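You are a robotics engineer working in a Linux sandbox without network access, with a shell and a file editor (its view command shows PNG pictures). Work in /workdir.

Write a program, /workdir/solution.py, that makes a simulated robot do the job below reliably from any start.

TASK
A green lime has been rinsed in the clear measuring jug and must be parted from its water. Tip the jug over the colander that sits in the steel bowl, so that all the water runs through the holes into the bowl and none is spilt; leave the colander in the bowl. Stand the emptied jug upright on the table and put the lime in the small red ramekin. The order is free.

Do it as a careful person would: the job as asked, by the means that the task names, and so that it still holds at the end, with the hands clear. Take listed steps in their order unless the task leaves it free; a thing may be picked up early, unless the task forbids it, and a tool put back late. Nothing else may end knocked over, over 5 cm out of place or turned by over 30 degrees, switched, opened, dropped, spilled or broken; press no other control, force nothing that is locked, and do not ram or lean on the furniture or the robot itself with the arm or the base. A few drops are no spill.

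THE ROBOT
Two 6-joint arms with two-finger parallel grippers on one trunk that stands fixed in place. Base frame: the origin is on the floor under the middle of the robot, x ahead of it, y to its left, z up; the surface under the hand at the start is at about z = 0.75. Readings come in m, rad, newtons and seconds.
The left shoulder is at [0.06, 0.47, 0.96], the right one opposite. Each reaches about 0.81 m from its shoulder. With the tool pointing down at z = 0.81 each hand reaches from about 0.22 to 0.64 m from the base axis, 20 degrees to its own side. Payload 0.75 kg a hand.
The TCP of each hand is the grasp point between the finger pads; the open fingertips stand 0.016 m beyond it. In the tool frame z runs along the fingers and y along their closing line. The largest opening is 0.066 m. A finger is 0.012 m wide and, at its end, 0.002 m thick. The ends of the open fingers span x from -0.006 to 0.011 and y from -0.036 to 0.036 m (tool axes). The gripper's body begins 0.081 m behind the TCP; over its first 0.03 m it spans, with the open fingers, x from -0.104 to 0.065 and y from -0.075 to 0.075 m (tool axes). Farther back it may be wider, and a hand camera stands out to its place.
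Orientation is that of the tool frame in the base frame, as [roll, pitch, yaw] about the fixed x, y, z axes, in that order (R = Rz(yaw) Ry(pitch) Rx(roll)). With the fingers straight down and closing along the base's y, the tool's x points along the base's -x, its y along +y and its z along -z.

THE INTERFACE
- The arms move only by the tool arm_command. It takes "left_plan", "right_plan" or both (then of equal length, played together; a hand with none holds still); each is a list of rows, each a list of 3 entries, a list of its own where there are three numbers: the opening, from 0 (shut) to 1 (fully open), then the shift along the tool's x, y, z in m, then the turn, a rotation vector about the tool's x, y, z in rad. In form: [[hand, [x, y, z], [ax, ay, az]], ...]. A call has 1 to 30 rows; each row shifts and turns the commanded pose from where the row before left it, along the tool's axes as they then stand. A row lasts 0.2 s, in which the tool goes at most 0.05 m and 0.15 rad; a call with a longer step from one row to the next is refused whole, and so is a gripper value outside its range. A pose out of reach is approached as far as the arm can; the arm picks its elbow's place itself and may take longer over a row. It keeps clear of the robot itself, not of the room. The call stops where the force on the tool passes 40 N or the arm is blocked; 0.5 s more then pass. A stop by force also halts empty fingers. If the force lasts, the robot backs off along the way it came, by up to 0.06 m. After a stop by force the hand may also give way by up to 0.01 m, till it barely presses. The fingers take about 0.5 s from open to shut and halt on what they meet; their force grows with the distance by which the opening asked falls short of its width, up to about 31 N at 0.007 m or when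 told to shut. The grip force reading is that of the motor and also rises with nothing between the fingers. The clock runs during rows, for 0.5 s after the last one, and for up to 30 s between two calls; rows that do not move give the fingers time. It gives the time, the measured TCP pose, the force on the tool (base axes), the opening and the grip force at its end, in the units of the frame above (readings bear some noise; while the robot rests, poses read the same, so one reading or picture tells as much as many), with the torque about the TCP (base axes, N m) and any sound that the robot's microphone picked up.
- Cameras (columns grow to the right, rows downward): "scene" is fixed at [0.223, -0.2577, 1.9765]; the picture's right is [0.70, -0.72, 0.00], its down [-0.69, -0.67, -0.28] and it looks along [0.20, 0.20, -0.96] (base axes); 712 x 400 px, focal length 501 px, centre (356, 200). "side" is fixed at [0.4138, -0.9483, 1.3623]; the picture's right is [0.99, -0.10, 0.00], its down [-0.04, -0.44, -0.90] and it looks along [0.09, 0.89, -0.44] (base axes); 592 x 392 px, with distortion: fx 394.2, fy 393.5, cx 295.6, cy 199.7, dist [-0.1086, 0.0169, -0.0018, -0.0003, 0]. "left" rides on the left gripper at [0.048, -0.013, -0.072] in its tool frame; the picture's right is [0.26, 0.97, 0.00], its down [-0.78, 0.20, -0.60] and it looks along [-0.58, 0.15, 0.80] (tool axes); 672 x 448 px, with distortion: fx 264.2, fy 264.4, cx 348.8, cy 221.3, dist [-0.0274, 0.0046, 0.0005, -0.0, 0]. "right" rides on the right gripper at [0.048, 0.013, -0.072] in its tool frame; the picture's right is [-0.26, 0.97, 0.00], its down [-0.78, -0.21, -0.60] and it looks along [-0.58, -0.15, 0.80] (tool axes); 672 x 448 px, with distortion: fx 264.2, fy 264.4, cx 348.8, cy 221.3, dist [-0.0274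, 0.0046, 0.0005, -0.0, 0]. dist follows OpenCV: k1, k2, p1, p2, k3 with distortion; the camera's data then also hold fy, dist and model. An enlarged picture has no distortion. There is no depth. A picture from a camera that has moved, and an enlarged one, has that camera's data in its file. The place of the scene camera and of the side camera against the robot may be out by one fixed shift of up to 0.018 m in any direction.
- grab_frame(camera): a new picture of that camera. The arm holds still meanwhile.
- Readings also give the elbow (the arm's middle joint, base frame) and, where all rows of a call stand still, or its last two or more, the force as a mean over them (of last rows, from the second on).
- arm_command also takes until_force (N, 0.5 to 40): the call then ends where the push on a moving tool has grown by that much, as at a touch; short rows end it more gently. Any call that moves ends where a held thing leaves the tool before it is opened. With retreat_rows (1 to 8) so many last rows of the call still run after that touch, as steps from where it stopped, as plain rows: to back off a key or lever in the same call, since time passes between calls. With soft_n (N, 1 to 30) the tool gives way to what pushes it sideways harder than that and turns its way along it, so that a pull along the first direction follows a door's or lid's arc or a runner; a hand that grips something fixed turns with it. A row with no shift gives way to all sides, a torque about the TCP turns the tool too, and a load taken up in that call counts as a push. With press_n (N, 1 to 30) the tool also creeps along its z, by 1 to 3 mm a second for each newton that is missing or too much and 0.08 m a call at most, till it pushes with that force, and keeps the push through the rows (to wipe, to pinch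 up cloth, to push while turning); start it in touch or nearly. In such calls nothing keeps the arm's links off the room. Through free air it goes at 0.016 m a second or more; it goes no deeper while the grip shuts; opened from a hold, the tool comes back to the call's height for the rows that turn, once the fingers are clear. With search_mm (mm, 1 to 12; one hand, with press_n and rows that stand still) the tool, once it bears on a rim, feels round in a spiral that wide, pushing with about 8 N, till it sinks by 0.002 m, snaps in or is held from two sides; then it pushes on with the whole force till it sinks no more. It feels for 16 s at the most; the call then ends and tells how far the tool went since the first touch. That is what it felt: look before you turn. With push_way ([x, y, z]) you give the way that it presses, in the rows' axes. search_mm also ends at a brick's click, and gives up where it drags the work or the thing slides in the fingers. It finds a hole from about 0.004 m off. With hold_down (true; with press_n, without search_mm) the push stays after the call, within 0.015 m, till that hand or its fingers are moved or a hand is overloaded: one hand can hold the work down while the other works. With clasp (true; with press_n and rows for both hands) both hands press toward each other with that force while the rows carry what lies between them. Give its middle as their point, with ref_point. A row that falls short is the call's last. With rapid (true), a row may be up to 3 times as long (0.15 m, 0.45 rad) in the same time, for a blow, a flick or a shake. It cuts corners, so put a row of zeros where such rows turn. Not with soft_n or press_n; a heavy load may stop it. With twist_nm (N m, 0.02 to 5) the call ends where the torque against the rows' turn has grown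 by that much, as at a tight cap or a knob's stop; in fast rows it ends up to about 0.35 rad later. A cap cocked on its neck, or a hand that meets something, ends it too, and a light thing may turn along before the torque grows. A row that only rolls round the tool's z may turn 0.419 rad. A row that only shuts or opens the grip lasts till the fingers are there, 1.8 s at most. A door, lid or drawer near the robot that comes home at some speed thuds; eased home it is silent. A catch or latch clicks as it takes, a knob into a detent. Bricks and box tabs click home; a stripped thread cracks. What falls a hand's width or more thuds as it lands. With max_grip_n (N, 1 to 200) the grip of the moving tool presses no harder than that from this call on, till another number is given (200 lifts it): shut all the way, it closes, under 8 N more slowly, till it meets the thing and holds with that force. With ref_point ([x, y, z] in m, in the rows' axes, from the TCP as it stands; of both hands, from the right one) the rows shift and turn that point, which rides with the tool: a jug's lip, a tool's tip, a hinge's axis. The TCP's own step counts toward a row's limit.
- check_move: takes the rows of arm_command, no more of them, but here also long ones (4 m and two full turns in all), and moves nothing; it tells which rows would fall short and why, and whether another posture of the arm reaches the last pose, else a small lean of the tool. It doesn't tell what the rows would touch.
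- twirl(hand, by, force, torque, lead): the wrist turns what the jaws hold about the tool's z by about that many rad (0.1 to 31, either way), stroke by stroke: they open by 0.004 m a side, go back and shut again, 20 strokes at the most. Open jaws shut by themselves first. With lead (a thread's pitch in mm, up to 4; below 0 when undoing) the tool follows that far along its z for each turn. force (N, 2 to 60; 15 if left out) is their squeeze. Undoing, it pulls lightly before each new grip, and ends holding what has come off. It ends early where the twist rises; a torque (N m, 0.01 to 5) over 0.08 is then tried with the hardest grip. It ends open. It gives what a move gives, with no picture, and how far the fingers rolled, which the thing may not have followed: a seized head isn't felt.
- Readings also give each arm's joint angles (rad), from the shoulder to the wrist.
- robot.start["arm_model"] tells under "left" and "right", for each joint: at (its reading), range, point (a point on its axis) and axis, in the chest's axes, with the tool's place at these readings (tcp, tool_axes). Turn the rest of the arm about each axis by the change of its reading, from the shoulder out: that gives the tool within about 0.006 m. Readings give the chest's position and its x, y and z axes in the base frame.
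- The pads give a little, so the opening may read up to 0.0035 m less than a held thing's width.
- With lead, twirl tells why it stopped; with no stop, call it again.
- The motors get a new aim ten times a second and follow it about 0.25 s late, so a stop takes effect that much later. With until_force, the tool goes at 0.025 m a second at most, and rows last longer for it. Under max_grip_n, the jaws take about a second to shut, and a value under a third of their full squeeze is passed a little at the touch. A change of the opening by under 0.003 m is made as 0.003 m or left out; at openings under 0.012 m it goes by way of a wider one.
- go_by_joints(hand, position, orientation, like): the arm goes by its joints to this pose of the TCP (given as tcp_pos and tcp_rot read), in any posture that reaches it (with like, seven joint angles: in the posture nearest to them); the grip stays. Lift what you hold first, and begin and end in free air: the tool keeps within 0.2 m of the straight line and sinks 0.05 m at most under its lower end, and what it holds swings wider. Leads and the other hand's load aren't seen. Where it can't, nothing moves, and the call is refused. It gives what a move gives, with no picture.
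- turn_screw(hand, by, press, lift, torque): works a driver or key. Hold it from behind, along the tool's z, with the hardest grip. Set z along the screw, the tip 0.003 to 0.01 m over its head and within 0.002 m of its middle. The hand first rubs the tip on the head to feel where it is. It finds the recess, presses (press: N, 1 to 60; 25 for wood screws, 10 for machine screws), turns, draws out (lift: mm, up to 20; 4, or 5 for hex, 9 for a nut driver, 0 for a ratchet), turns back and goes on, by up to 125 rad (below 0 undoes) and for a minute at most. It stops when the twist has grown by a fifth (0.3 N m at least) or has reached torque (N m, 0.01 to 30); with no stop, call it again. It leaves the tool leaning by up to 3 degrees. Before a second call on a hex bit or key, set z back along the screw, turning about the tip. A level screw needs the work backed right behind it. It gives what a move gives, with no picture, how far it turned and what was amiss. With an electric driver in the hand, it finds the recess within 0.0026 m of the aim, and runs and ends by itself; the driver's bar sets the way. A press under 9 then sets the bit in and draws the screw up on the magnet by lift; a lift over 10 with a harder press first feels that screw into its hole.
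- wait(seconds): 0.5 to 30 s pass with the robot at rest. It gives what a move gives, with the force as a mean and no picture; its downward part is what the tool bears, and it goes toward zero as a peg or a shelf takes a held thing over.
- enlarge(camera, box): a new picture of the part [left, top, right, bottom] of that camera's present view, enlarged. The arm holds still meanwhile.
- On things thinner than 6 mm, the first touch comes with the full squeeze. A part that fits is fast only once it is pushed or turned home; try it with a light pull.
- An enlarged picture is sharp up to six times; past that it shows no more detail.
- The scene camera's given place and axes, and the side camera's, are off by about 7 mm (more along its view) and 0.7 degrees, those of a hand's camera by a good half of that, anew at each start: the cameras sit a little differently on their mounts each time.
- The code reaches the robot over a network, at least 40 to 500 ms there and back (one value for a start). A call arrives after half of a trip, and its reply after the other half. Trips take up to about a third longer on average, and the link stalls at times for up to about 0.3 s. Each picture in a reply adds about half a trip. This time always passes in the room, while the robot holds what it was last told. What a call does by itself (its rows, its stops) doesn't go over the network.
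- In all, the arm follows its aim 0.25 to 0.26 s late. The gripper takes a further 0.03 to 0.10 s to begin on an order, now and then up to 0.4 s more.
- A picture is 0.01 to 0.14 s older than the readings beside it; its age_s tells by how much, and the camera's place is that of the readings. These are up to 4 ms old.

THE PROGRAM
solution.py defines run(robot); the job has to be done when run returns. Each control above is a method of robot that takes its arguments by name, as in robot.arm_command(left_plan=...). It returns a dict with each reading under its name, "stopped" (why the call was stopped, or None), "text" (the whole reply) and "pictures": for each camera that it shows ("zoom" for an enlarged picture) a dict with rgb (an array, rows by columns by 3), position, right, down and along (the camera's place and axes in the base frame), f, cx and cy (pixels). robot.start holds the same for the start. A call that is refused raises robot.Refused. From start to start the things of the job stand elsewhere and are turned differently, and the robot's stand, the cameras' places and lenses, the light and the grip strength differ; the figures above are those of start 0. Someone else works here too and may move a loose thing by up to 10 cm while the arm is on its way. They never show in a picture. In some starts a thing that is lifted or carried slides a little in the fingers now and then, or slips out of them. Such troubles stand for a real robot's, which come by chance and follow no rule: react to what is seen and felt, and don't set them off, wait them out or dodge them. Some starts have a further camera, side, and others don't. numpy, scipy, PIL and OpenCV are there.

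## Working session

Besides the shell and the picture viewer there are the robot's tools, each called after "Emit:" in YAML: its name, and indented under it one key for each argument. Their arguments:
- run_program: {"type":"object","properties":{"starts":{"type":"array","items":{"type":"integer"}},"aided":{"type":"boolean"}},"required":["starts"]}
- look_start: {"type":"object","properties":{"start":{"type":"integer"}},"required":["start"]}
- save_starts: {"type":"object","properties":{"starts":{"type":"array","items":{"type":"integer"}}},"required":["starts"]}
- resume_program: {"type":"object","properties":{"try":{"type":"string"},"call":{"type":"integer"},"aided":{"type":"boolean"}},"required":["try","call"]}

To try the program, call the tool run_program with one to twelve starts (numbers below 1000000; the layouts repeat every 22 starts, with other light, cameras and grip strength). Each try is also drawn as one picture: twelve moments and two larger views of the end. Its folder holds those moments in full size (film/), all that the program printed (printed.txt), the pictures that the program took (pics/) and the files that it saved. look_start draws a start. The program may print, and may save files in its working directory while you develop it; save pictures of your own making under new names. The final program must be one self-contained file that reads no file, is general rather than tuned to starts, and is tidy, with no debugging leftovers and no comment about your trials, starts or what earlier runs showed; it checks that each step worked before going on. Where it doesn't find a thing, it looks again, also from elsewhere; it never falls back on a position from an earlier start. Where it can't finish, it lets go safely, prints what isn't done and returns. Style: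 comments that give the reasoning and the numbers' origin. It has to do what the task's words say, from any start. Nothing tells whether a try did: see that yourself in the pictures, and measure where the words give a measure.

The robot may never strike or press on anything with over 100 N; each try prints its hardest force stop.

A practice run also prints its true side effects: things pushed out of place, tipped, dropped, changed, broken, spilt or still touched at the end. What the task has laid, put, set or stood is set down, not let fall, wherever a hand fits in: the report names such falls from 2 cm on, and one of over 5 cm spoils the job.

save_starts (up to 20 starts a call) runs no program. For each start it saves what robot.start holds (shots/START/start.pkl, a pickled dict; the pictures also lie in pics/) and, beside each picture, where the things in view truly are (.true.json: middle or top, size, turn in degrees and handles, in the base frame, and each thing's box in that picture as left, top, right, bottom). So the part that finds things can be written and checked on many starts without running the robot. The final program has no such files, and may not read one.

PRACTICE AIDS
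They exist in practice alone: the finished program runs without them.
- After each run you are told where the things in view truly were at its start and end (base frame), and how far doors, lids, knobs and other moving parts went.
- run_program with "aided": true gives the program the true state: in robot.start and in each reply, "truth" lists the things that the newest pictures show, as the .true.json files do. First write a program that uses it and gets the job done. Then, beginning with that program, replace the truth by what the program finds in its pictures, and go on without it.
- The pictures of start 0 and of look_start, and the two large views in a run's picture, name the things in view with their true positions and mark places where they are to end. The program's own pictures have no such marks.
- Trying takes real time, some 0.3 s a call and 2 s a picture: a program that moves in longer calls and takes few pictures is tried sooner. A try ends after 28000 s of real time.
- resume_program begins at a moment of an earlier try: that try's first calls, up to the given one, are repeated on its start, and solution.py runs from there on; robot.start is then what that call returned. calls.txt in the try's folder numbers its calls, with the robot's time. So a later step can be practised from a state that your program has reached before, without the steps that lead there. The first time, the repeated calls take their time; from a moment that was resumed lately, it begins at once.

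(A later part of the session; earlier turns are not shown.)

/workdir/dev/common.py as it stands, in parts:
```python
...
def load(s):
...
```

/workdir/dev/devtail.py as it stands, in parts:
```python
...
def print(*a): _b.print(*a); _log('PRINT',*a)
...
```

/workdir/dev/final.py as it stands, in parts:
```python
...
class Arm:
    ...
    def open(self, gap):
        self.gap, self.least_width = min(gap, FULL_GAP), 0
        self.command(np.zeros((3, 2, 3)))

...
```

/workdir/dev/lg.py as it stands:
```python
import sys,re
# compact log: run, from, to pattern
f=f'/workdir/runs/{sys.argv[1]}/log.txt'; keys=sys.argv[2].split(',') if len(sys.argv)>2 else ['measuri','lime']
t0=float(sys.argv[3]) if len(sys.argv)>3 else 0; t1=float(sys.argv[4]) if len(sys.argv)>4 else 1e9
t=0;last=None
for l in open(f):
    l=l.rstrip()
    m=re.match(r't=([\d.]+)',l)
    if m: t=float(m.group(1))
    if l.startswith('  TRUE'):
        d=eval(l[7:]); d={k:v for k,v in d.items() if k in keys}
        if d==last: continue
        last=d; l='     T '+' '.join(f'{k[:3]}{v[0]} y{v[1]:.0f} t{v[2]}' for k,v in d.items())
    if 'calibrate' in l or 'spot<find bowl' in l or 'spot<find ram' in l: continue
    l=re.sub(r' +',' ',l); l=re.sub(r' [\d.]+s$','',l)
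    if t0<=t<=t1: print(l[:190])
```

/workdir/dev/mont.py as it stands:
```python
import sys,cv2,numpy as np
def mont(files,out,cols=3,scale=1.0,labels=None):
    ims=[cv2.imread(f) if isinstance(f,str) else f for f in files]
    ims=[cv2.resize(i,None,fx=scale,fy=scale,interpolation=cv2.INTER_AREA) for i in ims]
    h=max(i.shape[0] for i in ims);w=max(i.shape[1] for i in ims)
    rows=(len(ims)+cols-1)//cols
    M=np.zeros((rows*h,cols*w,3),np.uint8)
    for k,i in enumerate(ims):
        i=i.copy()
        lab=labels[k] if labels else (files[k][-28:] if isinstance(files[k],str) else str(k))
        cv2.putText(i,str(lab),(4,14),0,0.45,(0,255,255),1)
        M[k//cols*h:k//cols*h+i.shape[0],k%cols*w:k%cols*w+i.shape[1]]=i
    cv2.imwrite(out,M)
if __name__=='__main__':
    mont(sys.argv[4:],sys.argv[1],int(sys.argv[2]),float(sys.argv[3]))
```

```bash
cd /workdir; python dev/lg.py 021_start25 lime,ramekin 80 400 | cut -c1-230 | head -220
```

```text
t=81.0 r stand_jug<drain p=[ 0.3431 -0.3174 0.8764] e=[-0.2 -1.4 -0.6] [-0.2 -0.1 -0.2] sag=[3. 0. 3.] D=0.265 F=7 w=0.0043
t=82.2 r stand_jug<drain p=[ 0.3424 -0.3176 0.8702] e=[ 0.5 -1.2 -0.4] [-0.1 -0.1 -0.2] sag=[3. 0. 3.] D=0.263 F=7 w=0.0043
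t=83.5 r stand_jug<drain p=[ 0.3439 -0.3166 0.8681] e=[-1. -2.2 -4.3] [-0.6 0.3 0.2] sag=[3. 0. 3.] D=0.261 F=17 w=0.004
t=84.7 r stand_jug<drain p=[ 0.3454 -0.3151 0.8649] e=[-2.5 -3.7 -7.1] [-0.8 0.9 -0.1] sag=[3. 0. 3.] D=0.259 F=19 w=0.004
 GRIP right 0.025 0.0252 0.1
 GRIP right 0.066 0.0659 0.0
t=90.3 r stand_jug<drain p=[ 0.3474 -0.3133 0.9629] e=[-2. -1.8 -2.9] [-0.4 1. -0.6] sag=[ 1. -1. 1.] D=0.309 F=11 w=0.0659
t=93.5 r park<clear p=[ 0.2911 -0.5215 1.1196] e=[-1.1 1.5 0.4] [-0.9 0.6 -0.3] sag=[ 1. -0. 1.] D=0.430 F=8 w=0.0659
 FIT v28 spot<find jug_outline [ 0.396 -0.34 0.895] score 0.29 err [6. 8. 0.]
 FIT v29 spot<find jug_outline [ 0.396 -0.34 0.895] score 0.29 err [6. 8. 0.]
 FIT v25 lime_near<lime_in_colander lime_outline [ 0.465 -0.066 0.807] score 0.59 err [ 3. 12. 5.]
 FIT v33 lime_near<serve lime_outline [0.3475 0.2105 0.78 ] score 0.15 err [-115. 288. -22.]
 FIT v31 lime_near<lime_in_colander lime_outline [ 0.465 -0.066 0.807] score 0.60 err [ 3. 12. 5.]
 FIT v31 take_lime<serve lime_outline [ 0.466 -0.064 0.807 1. ] score 0.40 err [ 4. 14. 5.]
t=105.4 l look_down<take_lime p=[0.3618 0.0044 0.9794] e=[-2.3 -2.2 9.4] [-1.6 -0.2 -0.3] sag=[-0. -1. 8.] D=0.533 F=22 w=0.0659
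 FIT v34 take_lime<serve lime_outline [ 0.4575 -0.106 0.807 ] score 0.56 err [ -5. -28. 5.]
 PLAN body 0.006 fingers -0.001 D 0.583 lean 35 roll 45 pref 0.011
t=108.8 l take_lime<serve p=[ 0.395 -0.098 0.9456] e=[-1. -0.5 5.5] [-0.4 -0.1 -0.2] sag=[-1. -2. 12.] D=0.567 F=23 w=0.0659
t=110.5 l take_lime<serve p=[ 0.4214 -0.1005 0.8797] e=[ 3.5 -0.6 1.4] [-0.4 0.2 0.4] sag=[ 2. -2. 13.] D=0.570 F=27 w=0.0659
 FIT v35 look_closely<take_lime lime_outline [ 0.465 -0.0918 0.8055 1. ] score 0.25 err [ 3. -14. 3.]
 PLAN body 0.007 fingers -0.001 D 0.575 lean 35 roll 45 pref 0.011
t=112.8 l take_lime<serve p=[ 0.4426 -0.0878 0.8541] e=[ 0.8 -0.4 0.5] [ 0.1 -0.1 -0.1] sag=[ 2. -3. 14.] D=0.566 F=8 w=0.0659
 FIT v36 look_closely<take_lime lime_outline [ 0.462 -0.0831 0.813 1. ] score 0.40 err [-0. -5. 11.]
t=114.8 l take_lime<serve p=[ 0.4499 -0.0794 0.8419] e=[-0.6 -0.7 0.2] [ 0. -0.1 0.1] sag=[ 2. -3. 14.] D=0.561 F=9 w=0.0659
 T lim[0.463, -0.074, 0.804] y49 t163 ram[0.345, 0.181, 0.773] y-146 t0
t=116.2 l take_lime<serve p=[ 0.4604 -0.0819 0.8218] e=[-0.1 1.1 -4.7] [0.5 0.2 0.2] sag=[ 2. -3. 14.] D=0.567 F=28 w=0.0659
 T lim[0.465, -0.068, 0.804] y59 t161 ram[0.345, 0.181, 0.773] y-146 t0
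 GRIP left 0.0 0.0414 13.6
 T lim[0.406, -0.064, 0.939] y60 t161 ram[0.345, 0.181, 0.773] y-146 t0
t=121.5 l take_lime<serve p=[ 0.4001 -0.0798 0.9527] e=[-3.1 2.9 7.3] [-0.1 0.1 -0.1] sag=[-1. -1. 20.] D=0.553 F=9 w=0.0414
 PLAN body 0.024 fingers 0.027 D 0.400 lean 0 roll -15 pref 0.000
 T lim[0.24, 0.334, 0.771] y-121 t148 ram[0.345, 0.181, 0.773] y-146 t0
 STOPPED stopped in row 20 (left hand): the held thing left the tool; the commanded pose is now the measured one
 HEARD thud
PRINT Setback: the left hand lost what it held.
t=130.9 l park<clear p=[0.2868 0.5188 1.1386] e=[ 3.2 1.2 -18.6] [2.4 0.5 0.1] sag=[2. 0. 5.] D=0.430 F=11 w=0.0659
 FIT v40 lime_near<serve lime_outline [0.3475 0.2105 0.78 ] score 0.15 err [ 107. -124. 9.]
 FIT v38 lime_near<lime_in_colander lime_outline [0.36 0.0115 0.807 ] score 0.14 err [ 120. -322. 36.]
 FIT v41 spot<find lime_outline [0.24 0.34 0.776] score 0.59 err [0. 6. 5.]
 FIT v42 spot<find lime_outline [0.24 0.34 0.776] score 0.71 err [0. 6. 5.]
 FIT v42 take_lime<serve lime_outline [0.242 0.342 0.776 1. ] score 0.65 err [2. 8. 5.]
t=138.3 l look_down<take_lime p=[0.1671 0.3407 1.0254] e=[-1. -0.5 -5.2] [ 0.1 0.4 -0.3] sag=[ 1. -0. 1.] D=0.309 F=13 w=0.0659
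 FIT v43 take_lime<serve lime_outline [0.2225 0.3 0.776 ] score 0.64 err [-18. -34. 5.]
 PLAN body 0.087 fingers 0.015 D 0.236 lean 0 roll 75 pref 0.000
t=143.8 l take_lime<serve p=[0.2224 0.3002 0.9208] e=[ 0.1 -0.2 0.2] [-0.7 -0.4 -0.2] sag=[ 1. -1. 1.] D=0.285 F=7 w=0.0659
t=145.4 l take_lime<serve p=[0.2237 0.3015 0.8513] e=[-1.2 -1.5 -0.3] [-0.3 -0.4 0.1] sag=[ 0. -2. 0.] D=0.252 F=7 w=0.0659
 FIT v44 look_closely<take_lime lime_outline [0.2337 0.321 0.7768 1. ] score 0.52 err [ -6. -13. 6.]
 PLAN body 0.087 fingers 0.015 D 0.230 lean 0 roll 75 pref 0.000
t=147.5 l take_lime<serve p=[0.2334 0.3202 0.8276] e=[ 0.3 0.8 -0.8] [0. 0.1 0.4] sag=[ 0. -1. -0.] D=0.238 F=8 w=0.0659
 FIT v45 look_closely<take_lime lime_outline [0.2364 0.3233 0.7779 1. ] score 0.52 err [ -4. -11. 7.]
t=149.4 l take_lime<serve p=[0.2361 0.3227 0.8082] e=[ 0.3 0.6 -0.3] [ 0.1 0. -0.2] sag=[ 1. -1. -1.] D=0.234 F=8 w=0.0659
t=150.5 l take_lime<serve p=[0.2359 0.3227 0.8048] e=[ 0.5 0.6 -21.9] [ 0.1 0. -0.2] sag=[ 1. -1. -1.] D=0.230 F=8 w=0.0659
 T lim[0.241, 0.334, 0.771] y-120 t146 ram[0.345, 0.181, 0.773] y-146 t0
 GRIP left 0.0 0.0331 13.1
PRINT Setback: the left hand closed on nothing.
 T lim[0.24, 0.334, 0.771] y-116 t148 ram[0.345, 0.181, 0.773] y-146 t0
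 STOPPED stopped in row 3 (left hand): the held thing left the tool; the commanded pose is now the measured one
t=157.5 l park<clear p=[0.2364 0.3218 0.9579] e=[-0. 1.5 2.1] [0.4 0.5 0. ] sag=[1. 0. 1.] D=0.304 F=9 w=0.0
t=164.2 l park<clear p=[0.2899 0.5207 1.1201] e=[ 0.1 -0.7 -0.1] [ 0.7 -0.3 0.4] sag=[ 1. -0. 1.] D=0.430 F=9 w=0.0659
 FIT v49 lime_near<serve lime_outline [0.3475 0.2105 0.78 ] score 0.15 err [ 107. -124. 9.]
 FIT v47 lime_near<lime_in_colander lime_outline [ 0.45 -0.016 0.807] score 0.14 err [ 210. -350. 36.]
 FIT v50 spot<find lime_outline [0.2425 0.34 0.776 ] score 0.61 err [3. 6. 5.]
 FIT v51 spot<find lime_outline [0.2425 0.343 0.776 ] score 0.71 err [3. 9. 5.]
 FIT v51 take_lime<serve lime_outline [0.2425 0.342 0.776 1.125 ] score 0.64 err [3. 8. 5.]
t=171.5 l look_down<take_lime p=[0.1687 0.3428 1.021 ] e=[-0.1 -0.9 -0.8] [-0.3 0.2 -0.3] sag=[ 1. -1. 0.] D=0.309 F=13 w=0.0659
 FIT v52 take_lime<serve lime_outline [0.225 0.3005 0.776 ] score 0.64 err [-15. -33. 5.]
 PLAN body 0.088 fingers 0.015 D 0.237 lean 0 roll 75 pref 0.000
t=176.9 l take_lime<serve p=[0.224 0.301 0.9187] e=[ 1. -0.5 2.3] [-0.7 -0.6 -0.2] sag=[ 1. -1. 2.] D=0.286 F=7 w=0.0659
t=178.6 l take_lime<serve p=[0.2253 0.3001 0.851 ] e=[-0.3 0.4 0. ] [-0.4 -0.2 0.2] sag=[ 1. -1. 2.] D=0.253 F=8 w=0.0659
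 FIT v53 look_closely<take_lime lime_outline [0.2347 0.3208 0.7775 1.125 ] score 0.53 err [ -5. -13. 7.]
 PLAN body 0.088 fingers 0.015 D 0.231 lean 0 roll 75 pref 0.000
t=180.8 l take_lime<serve p=[0.2346 0.3215 0.8279] e=[ 0.1 -0.7 -0.4] [ 0.2 -0.2 0.2] sag=[ 1. -1. 2.] D=0.239 F=9 w=0.0659
 FIT v54 look_closely<take_lime lime_outline [0.2374 0.3234 0.7775 1.125 ] score 0.50 err [ -3. -11. 7.]
t=182.7 l take_lime<serve p=[0.2367 0.3231 0.8075] e=[0.7 0.3 0. ] [ 0.2 -0.1 -0.1] sag=[ 2. -1. 2.] D=0.235 F=9 w=0.0659
t=183.8 l take_lime<serve p=[0.2368 0.3233 0.8038] e=[ 0.6 0.1 -21.3] [ 0.1 -0.3 -0.1] sag=[ 2. -1. 2.] D=0.231 F=7 w=0.0659
 T lim[0.24, 0.334, 0.77] y-114 t150 ram[0.345, 0.181, 0.773] y-146 t0
 GRIP left 0.0 0.0306 14.4
PRINT Setback: the left hand closed on nothing.
 T lim[0.241, 0.334, 0.771] y-113 t148 ram[0.345, 0.181, 0.773] y-146 t0
 STOPPED stopped in row 3 (left hand): the held thing left the tool; the commanded pose is now the measured one
t=191.3 l park<clear p=[0.2397 0.3224 0.9615] e=[-2.3 1. -1.5] [0.6 0.6 0.3] sag=[ 0. -0. 1.] D=0.305 F=10 w=0.0
t=198.0 l park<clear p=[0.2904 0.5197 1.1187] e=[-0.4 0.3 1.3] [0.6 0.2 0.2] sag=[-0. -0. 2.] D=0.430 F=8 w=0.0659
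 FIT v58 lime_near<serve lime_outline [0.3475 0.2105 0.78 ] score 0.15 err [ 106. -124. 9.]
 FIT v56 lime_near<lime_in_colander lime_outline [ 0.45 -0.016 0.807] score 0.14 err [ 209. -350. 36.]
 FIT v59 spot<find lime_outline [0.2425 0.34 0.776 ] score 0.62 err [2. 6. 5.]
 FIT v60 spot<find lime_outline [0.2425 0.34 0.776 ] score 0.71 err [2. 6. 5.]
 FIT v60 take_lime<serve lime_outline [0.2435 0.342 0.776 1.125 ] score 0.65 err [3. 8. 5.]
t=205.2 l look_down<take_lime p=[0.1673 0.3418 1.0216] e=[ 1.3 -2.1 -1.4] [-0.3 0.1 -0.3] sag=[ 1. -2. 1.] D=0.310 F=12 w=0.0659
 FIT v61 take_lime<serve lime_outline [0.225 0.3 0.776] score 0.64 err [-16. -34. 5.]
 PLAN body 0.086 fingers 0.015 D 0.238 lean 0 roll 75 pref 0.000
t=210.7 l take_lime<serve p=[0.2237 0.2992 0.9192] e=[1.3 0.8 1.8] [-0.7 -0.4 -0.1] sag=[ 2. -1. 2.] D=0.286 F=7 w=0.0659
t=212.3 l take_lime<serve p=[0.2249 0.3011 0.8517] e=[ 0.1 -1.1 -0.7] [-0.2 -0.5 0.1] sag=[ 2. -2. 2.] D=0.254 F=8 w=0.0659
 FIT v62 look_closely<take_lime lime_outline [0.2355 0.3203 0.7775 1.125 ] score 0.53 err [ -6. -14. 7.]
 PLAN body 0.087 fingers 0.015 D 0.232 lean 0 roll 75 pref 0.000
t=214.6 l take_lime<serve p=[0.2348 0.319 0.8268] e=[0.7 1.3 0.7] [0.1 0. 0.3] sag=[ 2. -1. 2.] D=0.240 F=8 w=0.0659
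 FIT v63 look_closely<take_lime lime_outline [0.2377 0.3229 0.7775 1.125 ] score 0.49 err [ -3. -11. 7.]
t=216.4 l take_lime<serve p=[0.2374 0.3227 0.8086] e=[ 0.3 0.2 -1.1] [ 0.1 0. -0. ] sag=[ 3. -1. 1.] D=0.235 F=8 w=0.0659
t=217.5 l take_lime<serve p=[0.2374 0.3226 0.8022] e=[ 0.3 0.3 -19.7] [ 0.1 0. -0. ] sag=[ 3. -1. 1.] D=0.232 F=8 w=0.0659
 T lim[0.241, 0.333, 0.771] y-113 t148 ram[0.345, 0.181, 0.773] y-146 t0
 GRIP left 0.0 0.0367 13.3
 T lim[0.241, 0.334, 0.771] y-112 t148 ram[0.345, 0.181, 0.773] y-146 t0
 STOPPED stopped in row 3 (left hand): the held thing left the tool; the commanded pose is now the measured one
PRINT Setback: the left hand lost what it held.
t=225.3 l park<clear p=[0.243 0.3205 0.961 ] e=[-3. 0.8 -1. ] [ 0.4 0.5 -0.3] sag=[ 0. -0. 0.] D=0.305 F=10 w=0.0
t=231.6 l park<clear p=[0.2911 0.5196 1.1183] e=[-1.1 0.4 1.7] [ 0.4 -0. 0.4] sag=[-1. -0. 2.] D=0.430 F=8 w=0.0659
 FIT v67 lime_near<serve lime_outline [0.3475 0.2105 0.78 ] score 0.15 err [ 106. -124. 9.]
 FIT v65 lime_near<lime_in_colander lime_outline [0.495 0.0045 0.807 ] score 0.14 err [ 254. -330. 36.]
 FIT v68 spot<find lime_outline [0.2425 0.34 0.776 ] score 0.61 err [2. 6. 5.]
 FIT v69 spot<find lime_outline [0.2425 0.34 0.776 ] score 0.71 err [2. 6. 5.]
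 FIT v69 take_lime<serve lime_outline [0.2435 0.342 0.776 1.125 ] score 0.65 err [3. 8. 5.]
t=238.9 l look_down<take_lime p=[0.1676 0.3428 1.0215] e=[ 1. -3.1 -1.3] [-0.4 0.1 -0.2] sag=[ 0. -3. 1.] D=0.310 F=12 w=0.0659
 FIT v70 take_lime<serve lime_outline [0.225 0.3 0.776] score 0.63 err [-16. -34. 5.]
 PLAN body 0.086 fingers 0.015 D 0.238 lean 0 roll 75 pref 0.000
t=244.4 l take_lime<serve p=[0.2232 0.2988 0.9184] e=[1.8 1.2 2.6] [-0.7 -0.4 -0.3] sag=[ 2. -2. 3.] D=0.286 F=7 w=0.0659
t=246.1 l take_lime<serve p=[0.2245 0.3006 0.851 ] e=[ 0.5 -0.6 0. ] [0. 0. 0.3] sag=[ 2. -2. 3.] D=0.254 F=8 w=0.0659
 FIT v71 look_closely<take_lime lime_outline [0.2355 0.3203 0.776 1.125 ] score 0.53 err [ -6. -14. 5.]
 PLAN body 0.087 fingers 0.015 D 0.232 lean 0 roll 75 pref 0.000
t=248.2 l take_lime<serve p=[0.2353 0.32 0.8262] e=[ 0.2 0.3 -0.2] [-0.1 -0.2 0.1] sag=[ 2. -2. 3.] D=0.240 F=8 w=0.0659
 FIT v72 look_closely<take_lime lime_outline [0.2377 0.3229 0.7768 1.125 ] score 0.48 err [ -3. -11. 6.]
t=250.2 l take_lime<serve p=[0.2371 0.3225 0.8074] e=[ 0.6 0.4 -0.6] [ 0.1 -0.1 -0.1] sag=[ 3. -2. 2.] D=0.235 F=8 w=0.0659
t=251.3 l take_lime<serve p=[0.2371 0.3225 0.8032] e=[ 0.6 0.4 -21.4] [ 0. -0.2 -0.1] sag=[ 3. -2. 2.] D=0.232 F=8 w=0.0659
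 T lim[0.242, 0.333, 0.771] y-112 t149 ram[0.345, 0.181, 0.773] y-146 t0
 GRIP left 0.0 0.0342 14.5
PRINT Setback: the left hand closed on nothing.
 T lim[0.242, 0.333, 0.771] y-112 t148 ram[0.345, 0.181, 0.773] y-146 t0
 STOPPED stopped in row 3 (left hand): the held thing left the tool; the commanded pose is now the measured one
t=258.4 l park<clear p=[0.2412 0.3221 0.9608] e=[-3.5 0.8 -0.8] [ 0.6 0.6 -0.3] sag=[-0. -1. 1.] D=0.305 F=10 w=0.0
t=265.2 l park<clear p=[0.2901 0.5189 1.1211] e=[-0.1 1.1 -1.1] [0.7 0.4 0.5] sag=[-0. -0. 1.] D=0.430 F=8 w=0.0659
 FIT v76 lime_near<serve lime_outline [0.3475 0.2105 0.78 ] score 0.15 err [ 105. -123. 9.]
 FIT v74 lime_near<lime_in_colander lime_outline [ 0.4975 -0.006 0.807 ] score 0.14 err [ 256. -339. 36.]
 FIT v77 spot<find lime_outline [0.2425 0.34 0.776 ] score 0.60 err [1. 7. 5.]
 FIT v78 spot<find lime_outline [0.2425 0.34 0.776 ] score 0.72 err [1. 7. 5.]
 FIT v78 take_lime<serve lime_outline [0.2445 0.342 0.776 1.125 ] score 0.65 err [3. 9. 5.]
t=272.6 l look_down<take_lime p=[0.1683 0.3418 1.0207] e=[ 0.3 -2.1 -0.5] [-0.5 -0. -0.2] sag=[ 0. -2. 0.] D=0.310 F=12 w=0.0659
 FIT v79 take_lime<serve lime_outline [0.2275 0.3 0.776 ] score 0.64 err [-15. -33. 5.]
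 PLAN body 0.086 fingers 0.015 D 0.239 lean 0 roll 75 pref 0.000
t=278.1 l take_lime<serve p=[0.226 0.299 0.9194] e=[1.5 1. 1.6] [-0.7 -0.5 -0.2] sag=[ 1. -1. 1.] D=0.288 F=7 w=0.0659
t=279.7 l take_lime<serve p=[0.2272 0.2996 0.8513] e=[ 0.3 0.4 -0.3] [-0. -0.1 0.3] sag=[ 2. -1. 1.] D=0.255 F=8 w=0.0659
 FIT v80 look_closely<take_lime lime_outline [0.2365 0.3195 0.776 1.125 ] score 0.52 err [ -6. -13. 5.]
 PLAN body 0.087 fingers 0.015 D 0.233 lean 0 roll 75 pref 0.000
t=281.8 l take_lime<serve p=[0.2359 0.3188 0.8258] e=[0.6 0.7 0.2] [ 0.1 -0.1 0.3] sag=[ 2. -0. 1.] D=0.241 F=8 w=0.0659
 FIT v81 look_closely<take_lime lime_outline [0.2387 0.3225 0.7767 1.125 ] score 0.48 err [ -3. -10. 6.]
t=283.8 l take_lime<serve p=[0.2389 0.3232 0.8072] e=[-0.2 -0.7 -0.5] [ 0.2 0. -0.4] sag=[ 2. -1. 1.] D=0.236 F=9 w=0.0659
t=284.9 l take_lime<serve p=[0.239 0.3233 0.7995] e=[ -0.3 -0.8 -17.8] [ 0.2 0. -0.4] sag=[ 2. -1. 1.] D=0.233 F=8 w=0.0659
 T lim[0.242, 0.333, 0.771] y-112 t147 ram[0.345, 0.181, 0.773] y-146 t0
 GRIP left 0.0 0.0396 12.7
 T lim[0.236, 0.337, 0.771] y-114 t148 ram[0.345, 0.181, 0.773] y-146 t0
 STOPPED stopped in row 3 (left hand): the held thing left the tool; the commanded pose is now the measured one
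PRINT Setback: the left hand lost what it held.
t=292.8 l park<clear p=[0.2433 0.3204 0.9603] e=[-2. 0.4 -0.3] [ 0.3 0.1 -0. ] sag=[ 0. -0. 1.] D=0.306 F=10 w=0.0
t=299.6 l park<clear p=[0.291 0.5193 1.1196] e=[-1. 0.7 0.4] [0.5 0.1 0.1] sag=[-0. 0. 1.] D=0.430 F=5 w=0.0659
 FIT v85 lime_near<serve lime_outline [0.3475 0.2105 0.78 ] score 0.15 err [ 111. -127. 9.]
 FIT v83 lime_near<lime_in_colander lime_outline [0.4875 0.014 0.807 ] score 0.14 err [ 252. -323. 36.]
 FIT v86 spot<find lime_outline [0.2375 0.3425 0.776 ] score 0.63 err [2. 6. 5.]
 FIT v87 spot<find lime_outline [0.2375 0.3455 0.776 ] score 0.73 err [2. 9. 5.]
 FIT v87 take_lime<serve lime_outline [0.2375 0.3455 0.776 1.125 ] score 0.64 err [2. 9. 5.]
t=306.9 l look_down<take_lime p=[0.1629 0.347 1.021 ] e=[ 0.7 -2.3 -0.8] [-0.3 0.2 -0.6] sag=[ 0. -2. 0.] D=0.307 F=13 w=0.0659
 FIT v88 take_lime<serve lime_outline [0.22 0.303 0.776] score 0.62 err [-16. -34. 5.]
 PLAN body 0.091 fingers 0.015 D 0.232 lean 0 roll 75 pref 0.000
t=312.4 l take_lime<serve p=[0.2182 0.3021 0.9188] e=[1.8 0.9 2.2] [-0.6 -0.5 -0.1] sag=[ 2. -1. 2.] D=0.282 F=7 w=0.0659
t=314.0 l take_lime<serve p=[0.2202 0.303 0.8515] e=[-0.2 0. -0.5] [-0. -0. 0.5] sag=[ 1. -1. 2.] D=0.248 F=8 w=0.0659
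 FIT v89 look_closely<take_lime lime_outline [0.2298 0.3233 0.776 1.125 ] score 0.53 err [ -6. -14. 5.]
 PLAN body 0.091 fingers 0.015 D 0.225 lean 0 roll 75 pref 0.000
t=316.2 l take_lime<serve p=[0.2301 0.3236 0.826 ] e=[-0.3 -0.3 0. ] [ 0. -0.2 -0.1] sag=[ 1. -1. 2.] D=0.234 F=8 w=0.0659
 FIT v90 look_closely<take_lime lime_outline [0.2324 0.3259 0.7768 1.125 ] score 0.49 err [ -4. -11. 6.]
t=317.9 l take_lime<serve p=[0.2308 0.3245 0.814 ] e=[ 1.6 1.4 -7.2] [ 0. -0.2 -0.1] sag=[ 2. -0. -4.] D=0.229 F=7 w=0.0659
t=319.0 l take_lime<serve p=[0.2306 0.3247 0.8136] e=[ 1.8 1.2 -31.8] [ 0. -0.2 -0.1] sag=[ 2. -0. -4.] D=0.226 F=8 w=0.0659
 GRIP left 0.0 0.0 19.8
PRINT Setback: the left hand closed on nothing.
t=325.6 l park<clear p=[0.2355 0.3236 0.9918] e=[ -3.1 2.3 -31.8] [ 0.4 0.5 -0.1] sag=[ -0. 2. -25.] D=0.301 F=10 w=0.0
t=332.3 l park<clear p=[0.287 0.5194 1.1356] e=[ 3. 0.6 -15.6] [0.3 1.1 0.1] sag=[ 2. 2. -25.] D=0.430 F=14 w=0.0659
 FIT v94 lime_near<serve lime_outline [0.3475 0.2105 0.78 ] score 0.15 err [ 111. -127. 9.]
 FIT v92 lime_near<lime_in_colander lime_outline [0.4875 0.014 0.807 ] score 0.15 err [ 252. -323. 36.]
 FIT v95 spot<find lime_outline [0.2375 0.3425 0.776 ] score 0.63 err [2. 6. 5.]
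 FIT v96 spot<find lime_outline [0.2375 0.3455 0.776 ] score 0.72 err [2. 9. 5.]
 FIT v96 take_lime<serve lime_outline [0.2385 0.3455 0.776 1.125 ] score 0.63 err [3. 9. 5.]
t=339.7 l look_down<take_lime p=[0.1655 0.3461 1.0322] e=[ -1.9 -1.4 -12. ] [-0.1 -0.6 -0.4] sag=[ 1. 1. -25.] D=0.307 F=13 w=0.0659
 FIT v97 take_lime<serve lime_outline [0.22 0.303 0.776] score 0.64 err [-16. -34. 5.]
 PLAN body 0.091 fingers 0.015 D 0.232 lean 0 roll 75 pref 0.000
t=345.1 l take_lime<serve p=[0.2189 0.3033 0.9305] e=[ 1.1 -0.3 -9.5] [-0.8 -0.7 0. ] sag=[ 2. 1. -25.] D=0.282 F=7 w=0.0659
t=346.8 l take_lime<serve p=[0.2197 0.3037 0.8613] e=[ 0.3 -0.7 -10.3] [-0. -0.2 0.3] sag=[ 2. 0. -25.] D=0.248 F=8 w=0.0659
 FIT v98 look_closely<take_lime lime_outline [0.2297 0.3218 0.776 1.125 ] score 0.53 err [ -6. -15. 5.]
 PLAN body 0.091 fingers 0.015 D 0.226 lean 0 roll 75 pref 0.000
t=348.9 l take_lime<serve p=[0.2289 0.3213 0.8353] e=[ 0.8 0.5 -9.3] [ 0.1 -0. 0.1] sag=[ 3. 1. -25.] D=0.235 F=9 w=0.0659
 FIT v99 look_closely<take_lime lime_outline [0.2324 0.3251 0.7775 1.125 ] score 0.51 err [ -4. -12. 6.]
t=350.8 l take_lime<serve p=[0.2316 0.3239 0.8177] e=[ 0.8 1.2 -10.2] [ 0.2 -0.1 -0.2] sag=[ 3. 2. -25.] D=0.230 F=7 w=0.0659
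t=351.8 l take_lime<serve p=[0.2318 0.3249 0.8133] e=[ 0.6 0.2 -30.8] [ 0.2 -0.1 -0.2] sag=[ 3. 2. -25.] D=0.226 F=8 w=0.0659
 T lim[0.238, 0.336, 0.771] y-113 t144 ram[0.345, 0.181, 0.773] y-146 t0
 GRIP left 0.0 0.0 13.6
PRINT Setback: the left hand closed on nothing.
 T lim[0.237, 0.336, 0.771] y-114 t148 ram[0.345, 0.181, 0.773] y-146 t0
t=358.9 l park<clear p=[0.2368 0.3235 0.9903] e=[ -4.4 1.6 -30.3] [ 0.4 0.7 -0.3] sag=[ -0. 3. -25.] D=0.301 F=10 w=0.0
t=365.6 l park<clear p=[0.2869 0.5206 1.1553] e=[ 3.1 -0.6 -35.3] [0.3 1.2 0.5] sag=[ 2. 2. -25.] D=0.430 F=15 w=0.0659
PRINT Not done: putting the lime in the ramekin.
```

View /workdir/runs/021_start25/film.png

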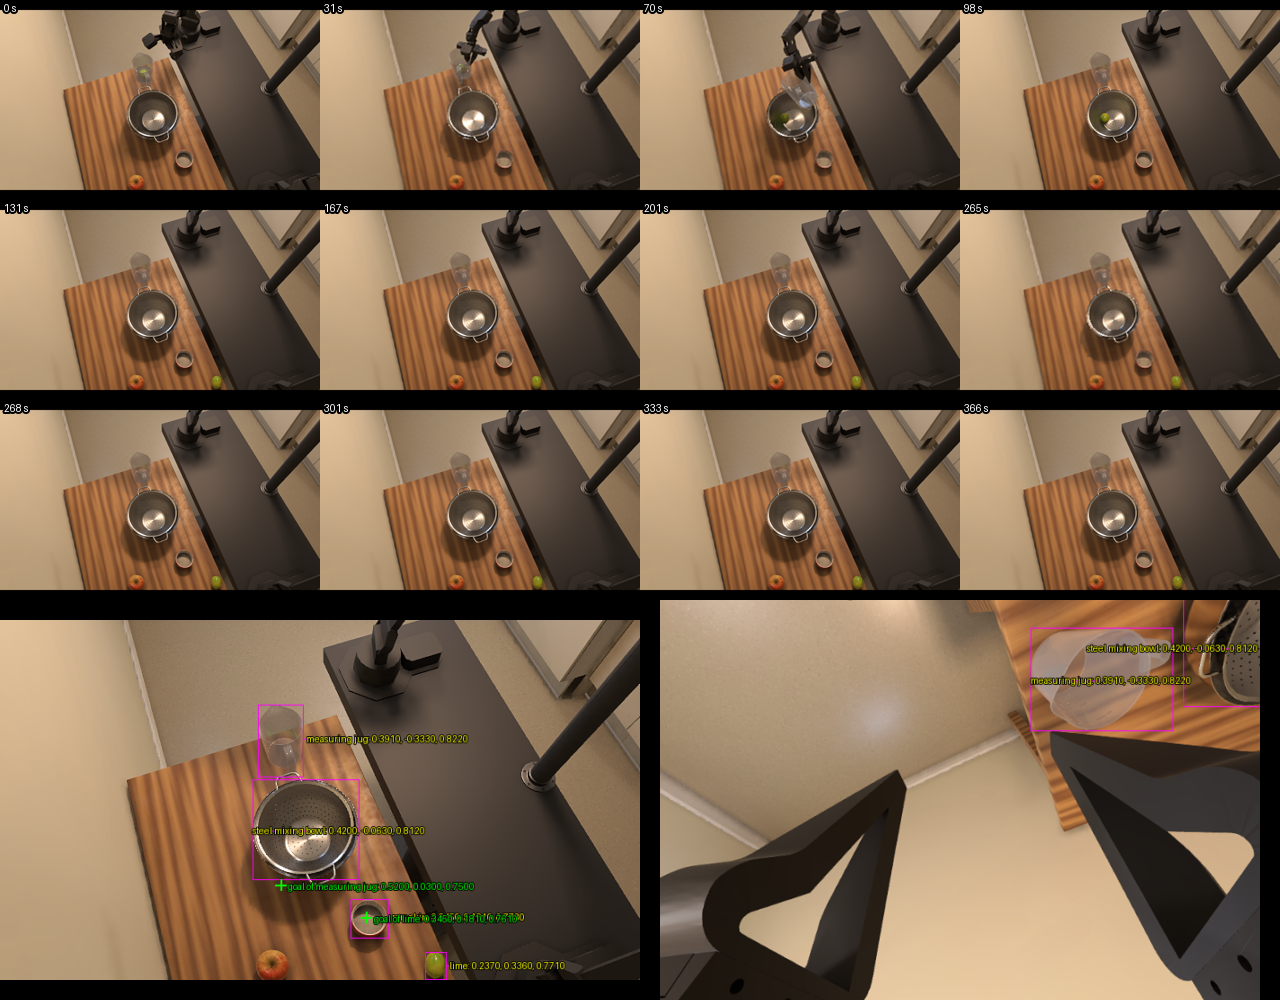

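```bash
cd /workdir; ls runs/021_start25 | head -20; sed -n 75,110p runs/021_start25/calls.txt | cut -c1-400; python - <<'E'
import pickle
s=pickle.load(open('shots/0/start.pkl','rb'))
import pprint
pprint.pprint(s['arm_model']['left'])
print(s.keys())
E
```

```text
calls.txt
film
film.png
fits.pkl
log.txt
pics
printed.txt
solution.py
v00.jpg
v01.jpg
v02.jpg
v03.jpg
v04.jpg
v05.jpg
v06.jpg
v07.jpg
v08.jpg
v09.jpg
v10.jpg
v11.jpg
75 113.1 s grab_frame
76 114.8 s arm_command
77 116.2 s arm_command
78 119.2 s arm_command
79 121.5 s arm_command
80 127.9 s arm_command
81 130.9 s arm_command
82 131.3 s grab_frame
83 131.9 s enlarge
84 132.4 s grab_frame
85 133.3 s enlarge
86 133.8 s grab_frame
87 134.8 s enlarge
88 138.3 s arm_command
89 138.6 s grab_frame
90 143.8 s arm_command
91 145.4 s arm_command
92 145.7 s grab_frame
93 147.5 s arm_command
94 147.8 s grab_frame
95 149.4 s arm_command
96 150.5 s arm_command
97 153.8 s arm_command
98 155.8 s arm_command
99 157.5 s arm_command
100 164.2 s arm_command
101 164.6 s grab_frame
102 165.1 s enlarge
103 165.6 s grab_frame
104 166.4 s enlarge
105 167.0 s grab_frame
106 167.9 s enlarge
107 171.5 s arm_command
108 171.8 s grab_frame
109 176.9 s arm_command
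110 178.6 s arm_command
{'at': [0.86743, 0.08744, 0.0, 1.25786, -0.0007, 1.80834, 0.86481],
 'axis': [[0.0, 0.0, -1.0],
          [0.7627, 0.6467, 0.0],
          [0.0, 0.0, 0.0],
          [0.7627, 0.6467, 0.0],
          [-0.6304, 0.7434, -0.2236],
          [0.7626, 0.6469, 0.0007],
          [0.0072, -0.0096, 0.9999]],
 'point': [[0.06, 0.47, -0.048],
           [0.06, 0.47, 0.0],
           [0.06, 0.47, 0.0],
           [0.1153, 0.4048, 0.2937],
           [0.2414, 0.2561, 0.3384],
           [0.3044, 0.1818, 0.3607],
           [0.3037, 0.1828, 0.256]],
 'range': [[-3.05433, 3.05433],
           [-1.81514, 1.22173],
           [0.0, 0.0],
           [0.03491, 3.10669],
           [-3.05433, 3.05433],
           [-1.8326, 2.19911],
           [-3.05433, 3.05433]],
 'slides': [False, False, False, False, False, False, False],
 'tcp': [0.303, 0.1837, 0.161],
 'tool_axes': [[-1.0, 0.0017, 0.0064],
               [0.0018, 1.0, 0.0096],
               [-0.0064, 0.0096, -0.9999]]}
dict_keys(['stopped', 'text', 't', 'left_tcp_pos', 'left_tcp_rot', 'left_ft_force', 'left_wrist_torque', 'left_grip_width', 'left_grip_force', 'left_joint angles', 'left_elbow', 'right_tcp_pos', 'right_tcp_rot', 'right_ft_force', 'right_wrist_torque', 'right_grip_width', 'right_grip_force', 'right_joint angles', 'right_elbow', 'chest position', 'chest axes', 'pictures', 'arm_model'])
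```

```bash
cd /workdir; python dev/mont.py /tmp/m.png 2 1 runs/021_start25/v34.jpg runs/021_start25/v35.jpg runs/021_start25/v36.jpg runs/021_start25/v45.jpg
```

```text
(no output)
```

View /tmp/m.png

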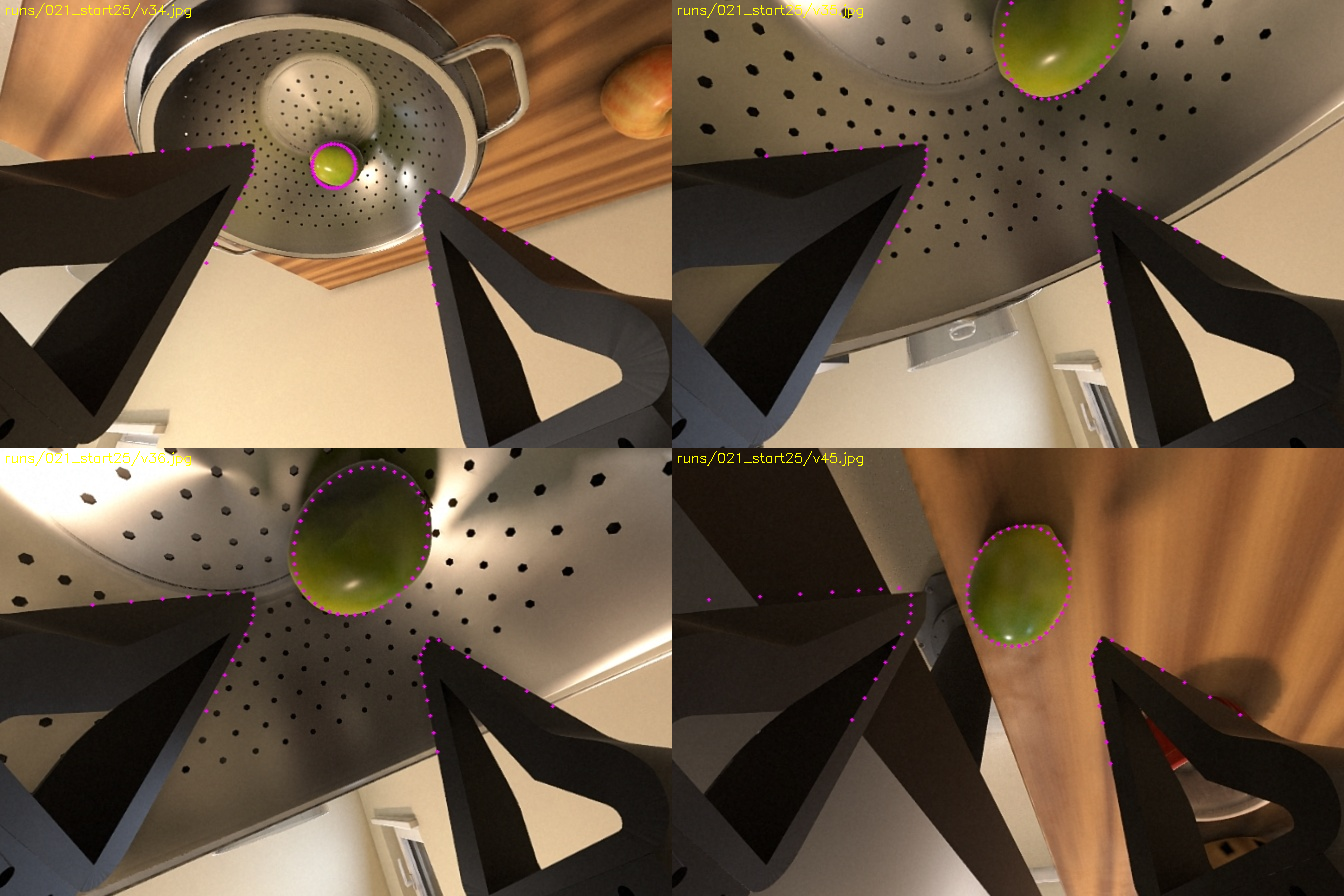

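```bash
cd /workdir; cat > solution.py <<'E'
import numpy as np, cv2
from scipy.spatial.transform import Rotation
np.set_printoptions(precision=4,suppress=True,linewidth=200)
def show(r):
    p=np.array(r['left_tcp_pos']); R=Rotation.from_euler('xyz',r['left_tcp_rot']).as_matrix()
    for t in r.get('truth',[]):
        if t['name']=='lime': print(r['t'],'lime in tool',(np.array(t['centre'])-p)@R,t, r['left_grip_width'],r['left_grip_force'])
    print(R[:,1],R[:,2])
def run(robot):
    print(robot.start['text'])
    r=robot.grab_frame(camera='left'); show(r)
    for k in range(4):
        r=robot.wait(seconds=2); r=robot.grab_frame(camera='left'); show(r)
E
```

```text
(no output)
```

Emit:
resume_program:
  try: "021_start25"
  call: 79
  aided: true

```text
start 25: the program crashed; ended at 122 s after 1 calls; force stops 0; side effects: lime is still touched; picture: runs/022_start25/film.png
truly, at the start (base frame, m): measuring jug middle [0.38, -0.327, 0.822], turned 90.0 degrees; steel mixing bowl middle [0.42, -0.062, 0.812], turned 90.0 degrees; side table top top [0.52, 0.03, 0.75], turned 90.0 degrees; lime middle [0.38, -0.342, 0.777], turned 90.0 degrees; ramekin middle [0.345, 0.181, 0.773], turned -146.0 degrees; colander middle [0.42, -0.062, 0.824], turned 90.0 degrees
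truly, at the end (base frame, m): measuring jug middle [0.391, -0.333, 0.822], turned 88.0 degrees; steel mixing bowl middle [0.42, -0.063, 0.812], turned 90.0 degrees; side table top top [0.52, 0.03, 0.75], turned 90.0 degrees; lime middle [0.406, -0.065, 0.939], turned 60.0 degrees; ramekin middle [0.345, 0.181, 0.773], turned -146.0 degrees; colander middle [0.42, -0.063, 0.824], turned 89.0 degrees; apple middle [0.6, 0.208, 0.783], turned 90.0 degrees
t: 121.5
left_tcp_pos: [0.3999, -0.0796, 0.9529]
left_tcp_rot: [2.681, 0.416, 1.312]
left_ft_force: [0.6, 0.4, -10.7]
left_wrist_torque: [-0.29, -0.07, -0.04]
left_grip_width: 0.0414
left_grip_force: 13.2
left_joint angles: [1.033, 0.681, 0.0, 1.021, -0.073, 0.834, -0.665]
left_elbow: [0.1801, 0.268, 1.1559]
right_tcp_pos: [0.2902, -0.5223, 1.1239]
right_tcp_rot: [3.126, 0.021, 2.941]
right_ft_force: [3.6, -0.1, 0.6]
right_wrist_torque: [-0.02, -0.07, -0.01]
right_grip_width: 0.0659
right_grip_force: 0.1
right_joint angles: [-0.237, -0.396, 0.0, 1.752, 0.017, 1.766, -0.035]
right_elbow: [0.0009, -0.4561, 1.26]
left joints allow a turn about the tool's z of: [2.269, -3.665]
chest position: [0.0, -0.0001, 0.96]
chest axes: [[1.0, 0.0, 0.0], [0.0, 1.0, 0.0], [0.0, 0.0, 1.0]]
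Traceback (most recent call last):
  File "solution.py", line 11, in run
    r=robot.grab_frame(camera='left'); show(r)
                                       ~~~~^^^
  File "solution.py", line 5, in show
    p=np.array(r['left_tcp_pos']); R=Rotation.from_euler('xyz',r['left_tcp_rot']).as_matrix()
               ~^^^^^^^^^^^^^^^^
KeyError: 'left_tcp_pos'
```

```bash
cd /workdir; cat > solution.py <<'E'
import numpy as np, cv2
from scipy.spatial.transform import Rotation
np.set_printoptions(precision=4,suppress=True,linewidth=200)
def show(r,g):
    p=np.array(r['left_tcp_pos']); R=Rotation.from_euler('xyz',r['left_tcp_rot']).as_matrix()
    for t in g.get('truth',[]):
        if t['name']=='lime': print(r['t'],'lime in tool',(np.array(t['centre'])-p)@R,t, r['left_grip_width'],r['left_grip_force'])
    print(R[:,1],R[:,2])
def run(robot):
    show(robot.start,robot.grab_frame(camera='left'))
    for k in range(4):
        r=robot.wait(seconds=2); show(r,robot.grab_frame(camera='left'))
E
```

```text
(no output)
```

Emit:
resume_program:
  try: "021_start25"
  call: 79
  aided: true

```text
start 25: the program ran to its end; ended at 136 s after 9 calls; force stops 0; side effects: lime is still touched; picture: runs/023_start25/film.png
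truly, at the start (base frame, m): measuring jug middle [0.38, -0.327, 0.822], turned 90.0 degrees; steel mixing bowl middle [0.42, -0.062, 0.812], turned 90.0 degrees; side table top top [0.52, 0.03, 0.75], turned 90.0 degrees; lime middle [0.38, -0.342, 0.777], turned 90.0 degrees; ramekin middle [0.345, 0.181, 0.773], turned -146.0 degrees; colander middle [0.42, -0.062, 0.824], turned 90.0 degrees
truly, at the end (base frame, m): measuring jug middle [0.391, -0.333, 0.822], turned 88.0 degrees; steel mixing bowl middle [0.42, -0.063, 0.812], turned 90.0 degrees; side table top top [0.52, 0.03, 0.75], turned 90.0 degrees; lime middle [0.406, -0.066, 0.946], turned 60.0 degrees; ramekin middle [0.345, 0.181, 0.773], turned -146.0 degrees; colander middle [0.42, -0.063, 0.824], turned 89.0 degrees; apple middle [0.6, 0.208, 0.783], turned 90.0 degrees
121.5 lime in tool [ 0.02   -0.0009  0.0067] {'name': 'lime', 'centre': [0.406, -0.065, 0.939], 'size': [0.059, 0.048, 0.046], 'yaw': 60.0, 'tilt': 160, 'foot_top_z': [0.908, 0.971]} 0.0414 13.2
[ 0.9119 -0.0556  0.4066] [ 0.337  -0.4637 -0.8194]
124.8 lime in tool [ 0.0204 -0.0012  0.0065] {'name': 'lime', 'centre': [0.406, -0.065, 0.941], 'size': [0.059, 0.048, 0.046], 'yaw': 60.0, 'tilt': 160, 'foot_top_z': [0.91, 0.973]} 0.0414 13.9
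[ 0.9106 -0.0552  0.4097] [ 0.3395 -0.4654 -0.8174]
128.2 lime in tool [ 0.0206 -0.001   0.0062] {'name': 'lime', 'centre': [0.406, -0.065, 0.943], 'size': [0.059, 0.048, 0.046], 'yaw': 60.0, 'tilt': 160, 'foot_top_z': [0.912, 0.975]} 0.0414 13.7
[ 0.9105 -0.053   0.4101] [ 0.3405 -0.4667 -0.8163]
131.6 lime in tool [ 0.02   -0.0011  0.0063] {'name': 'lime', 'centre': [0.406, -0.066, 0.945], 'size': [0.059, 0.048, 0.046], 'yaw': 60.0, 'tilt': 160, 'foot_top_z': [0.913, 0.976]} 0.0414 13.5
[ 0.9093 -0.0518  0.4128] [ 0.3426 -0.4699 -0.8135]
135.0 lime in tool [ 0.0203 -0.0012  0.0064] {'name': 'lime', 'centre': [0.406, -0.066, 0.946], 'size': [0.059, 0.048, 0.046], 'yaw': 60.0, 'tilt': 160, 'foot_top_z': [0.915, 0.978]} 0.0414 13.6
[ 0.9089 -0.0531  0.4136] [ 0.3425 -0.4707 -0.8131]
```

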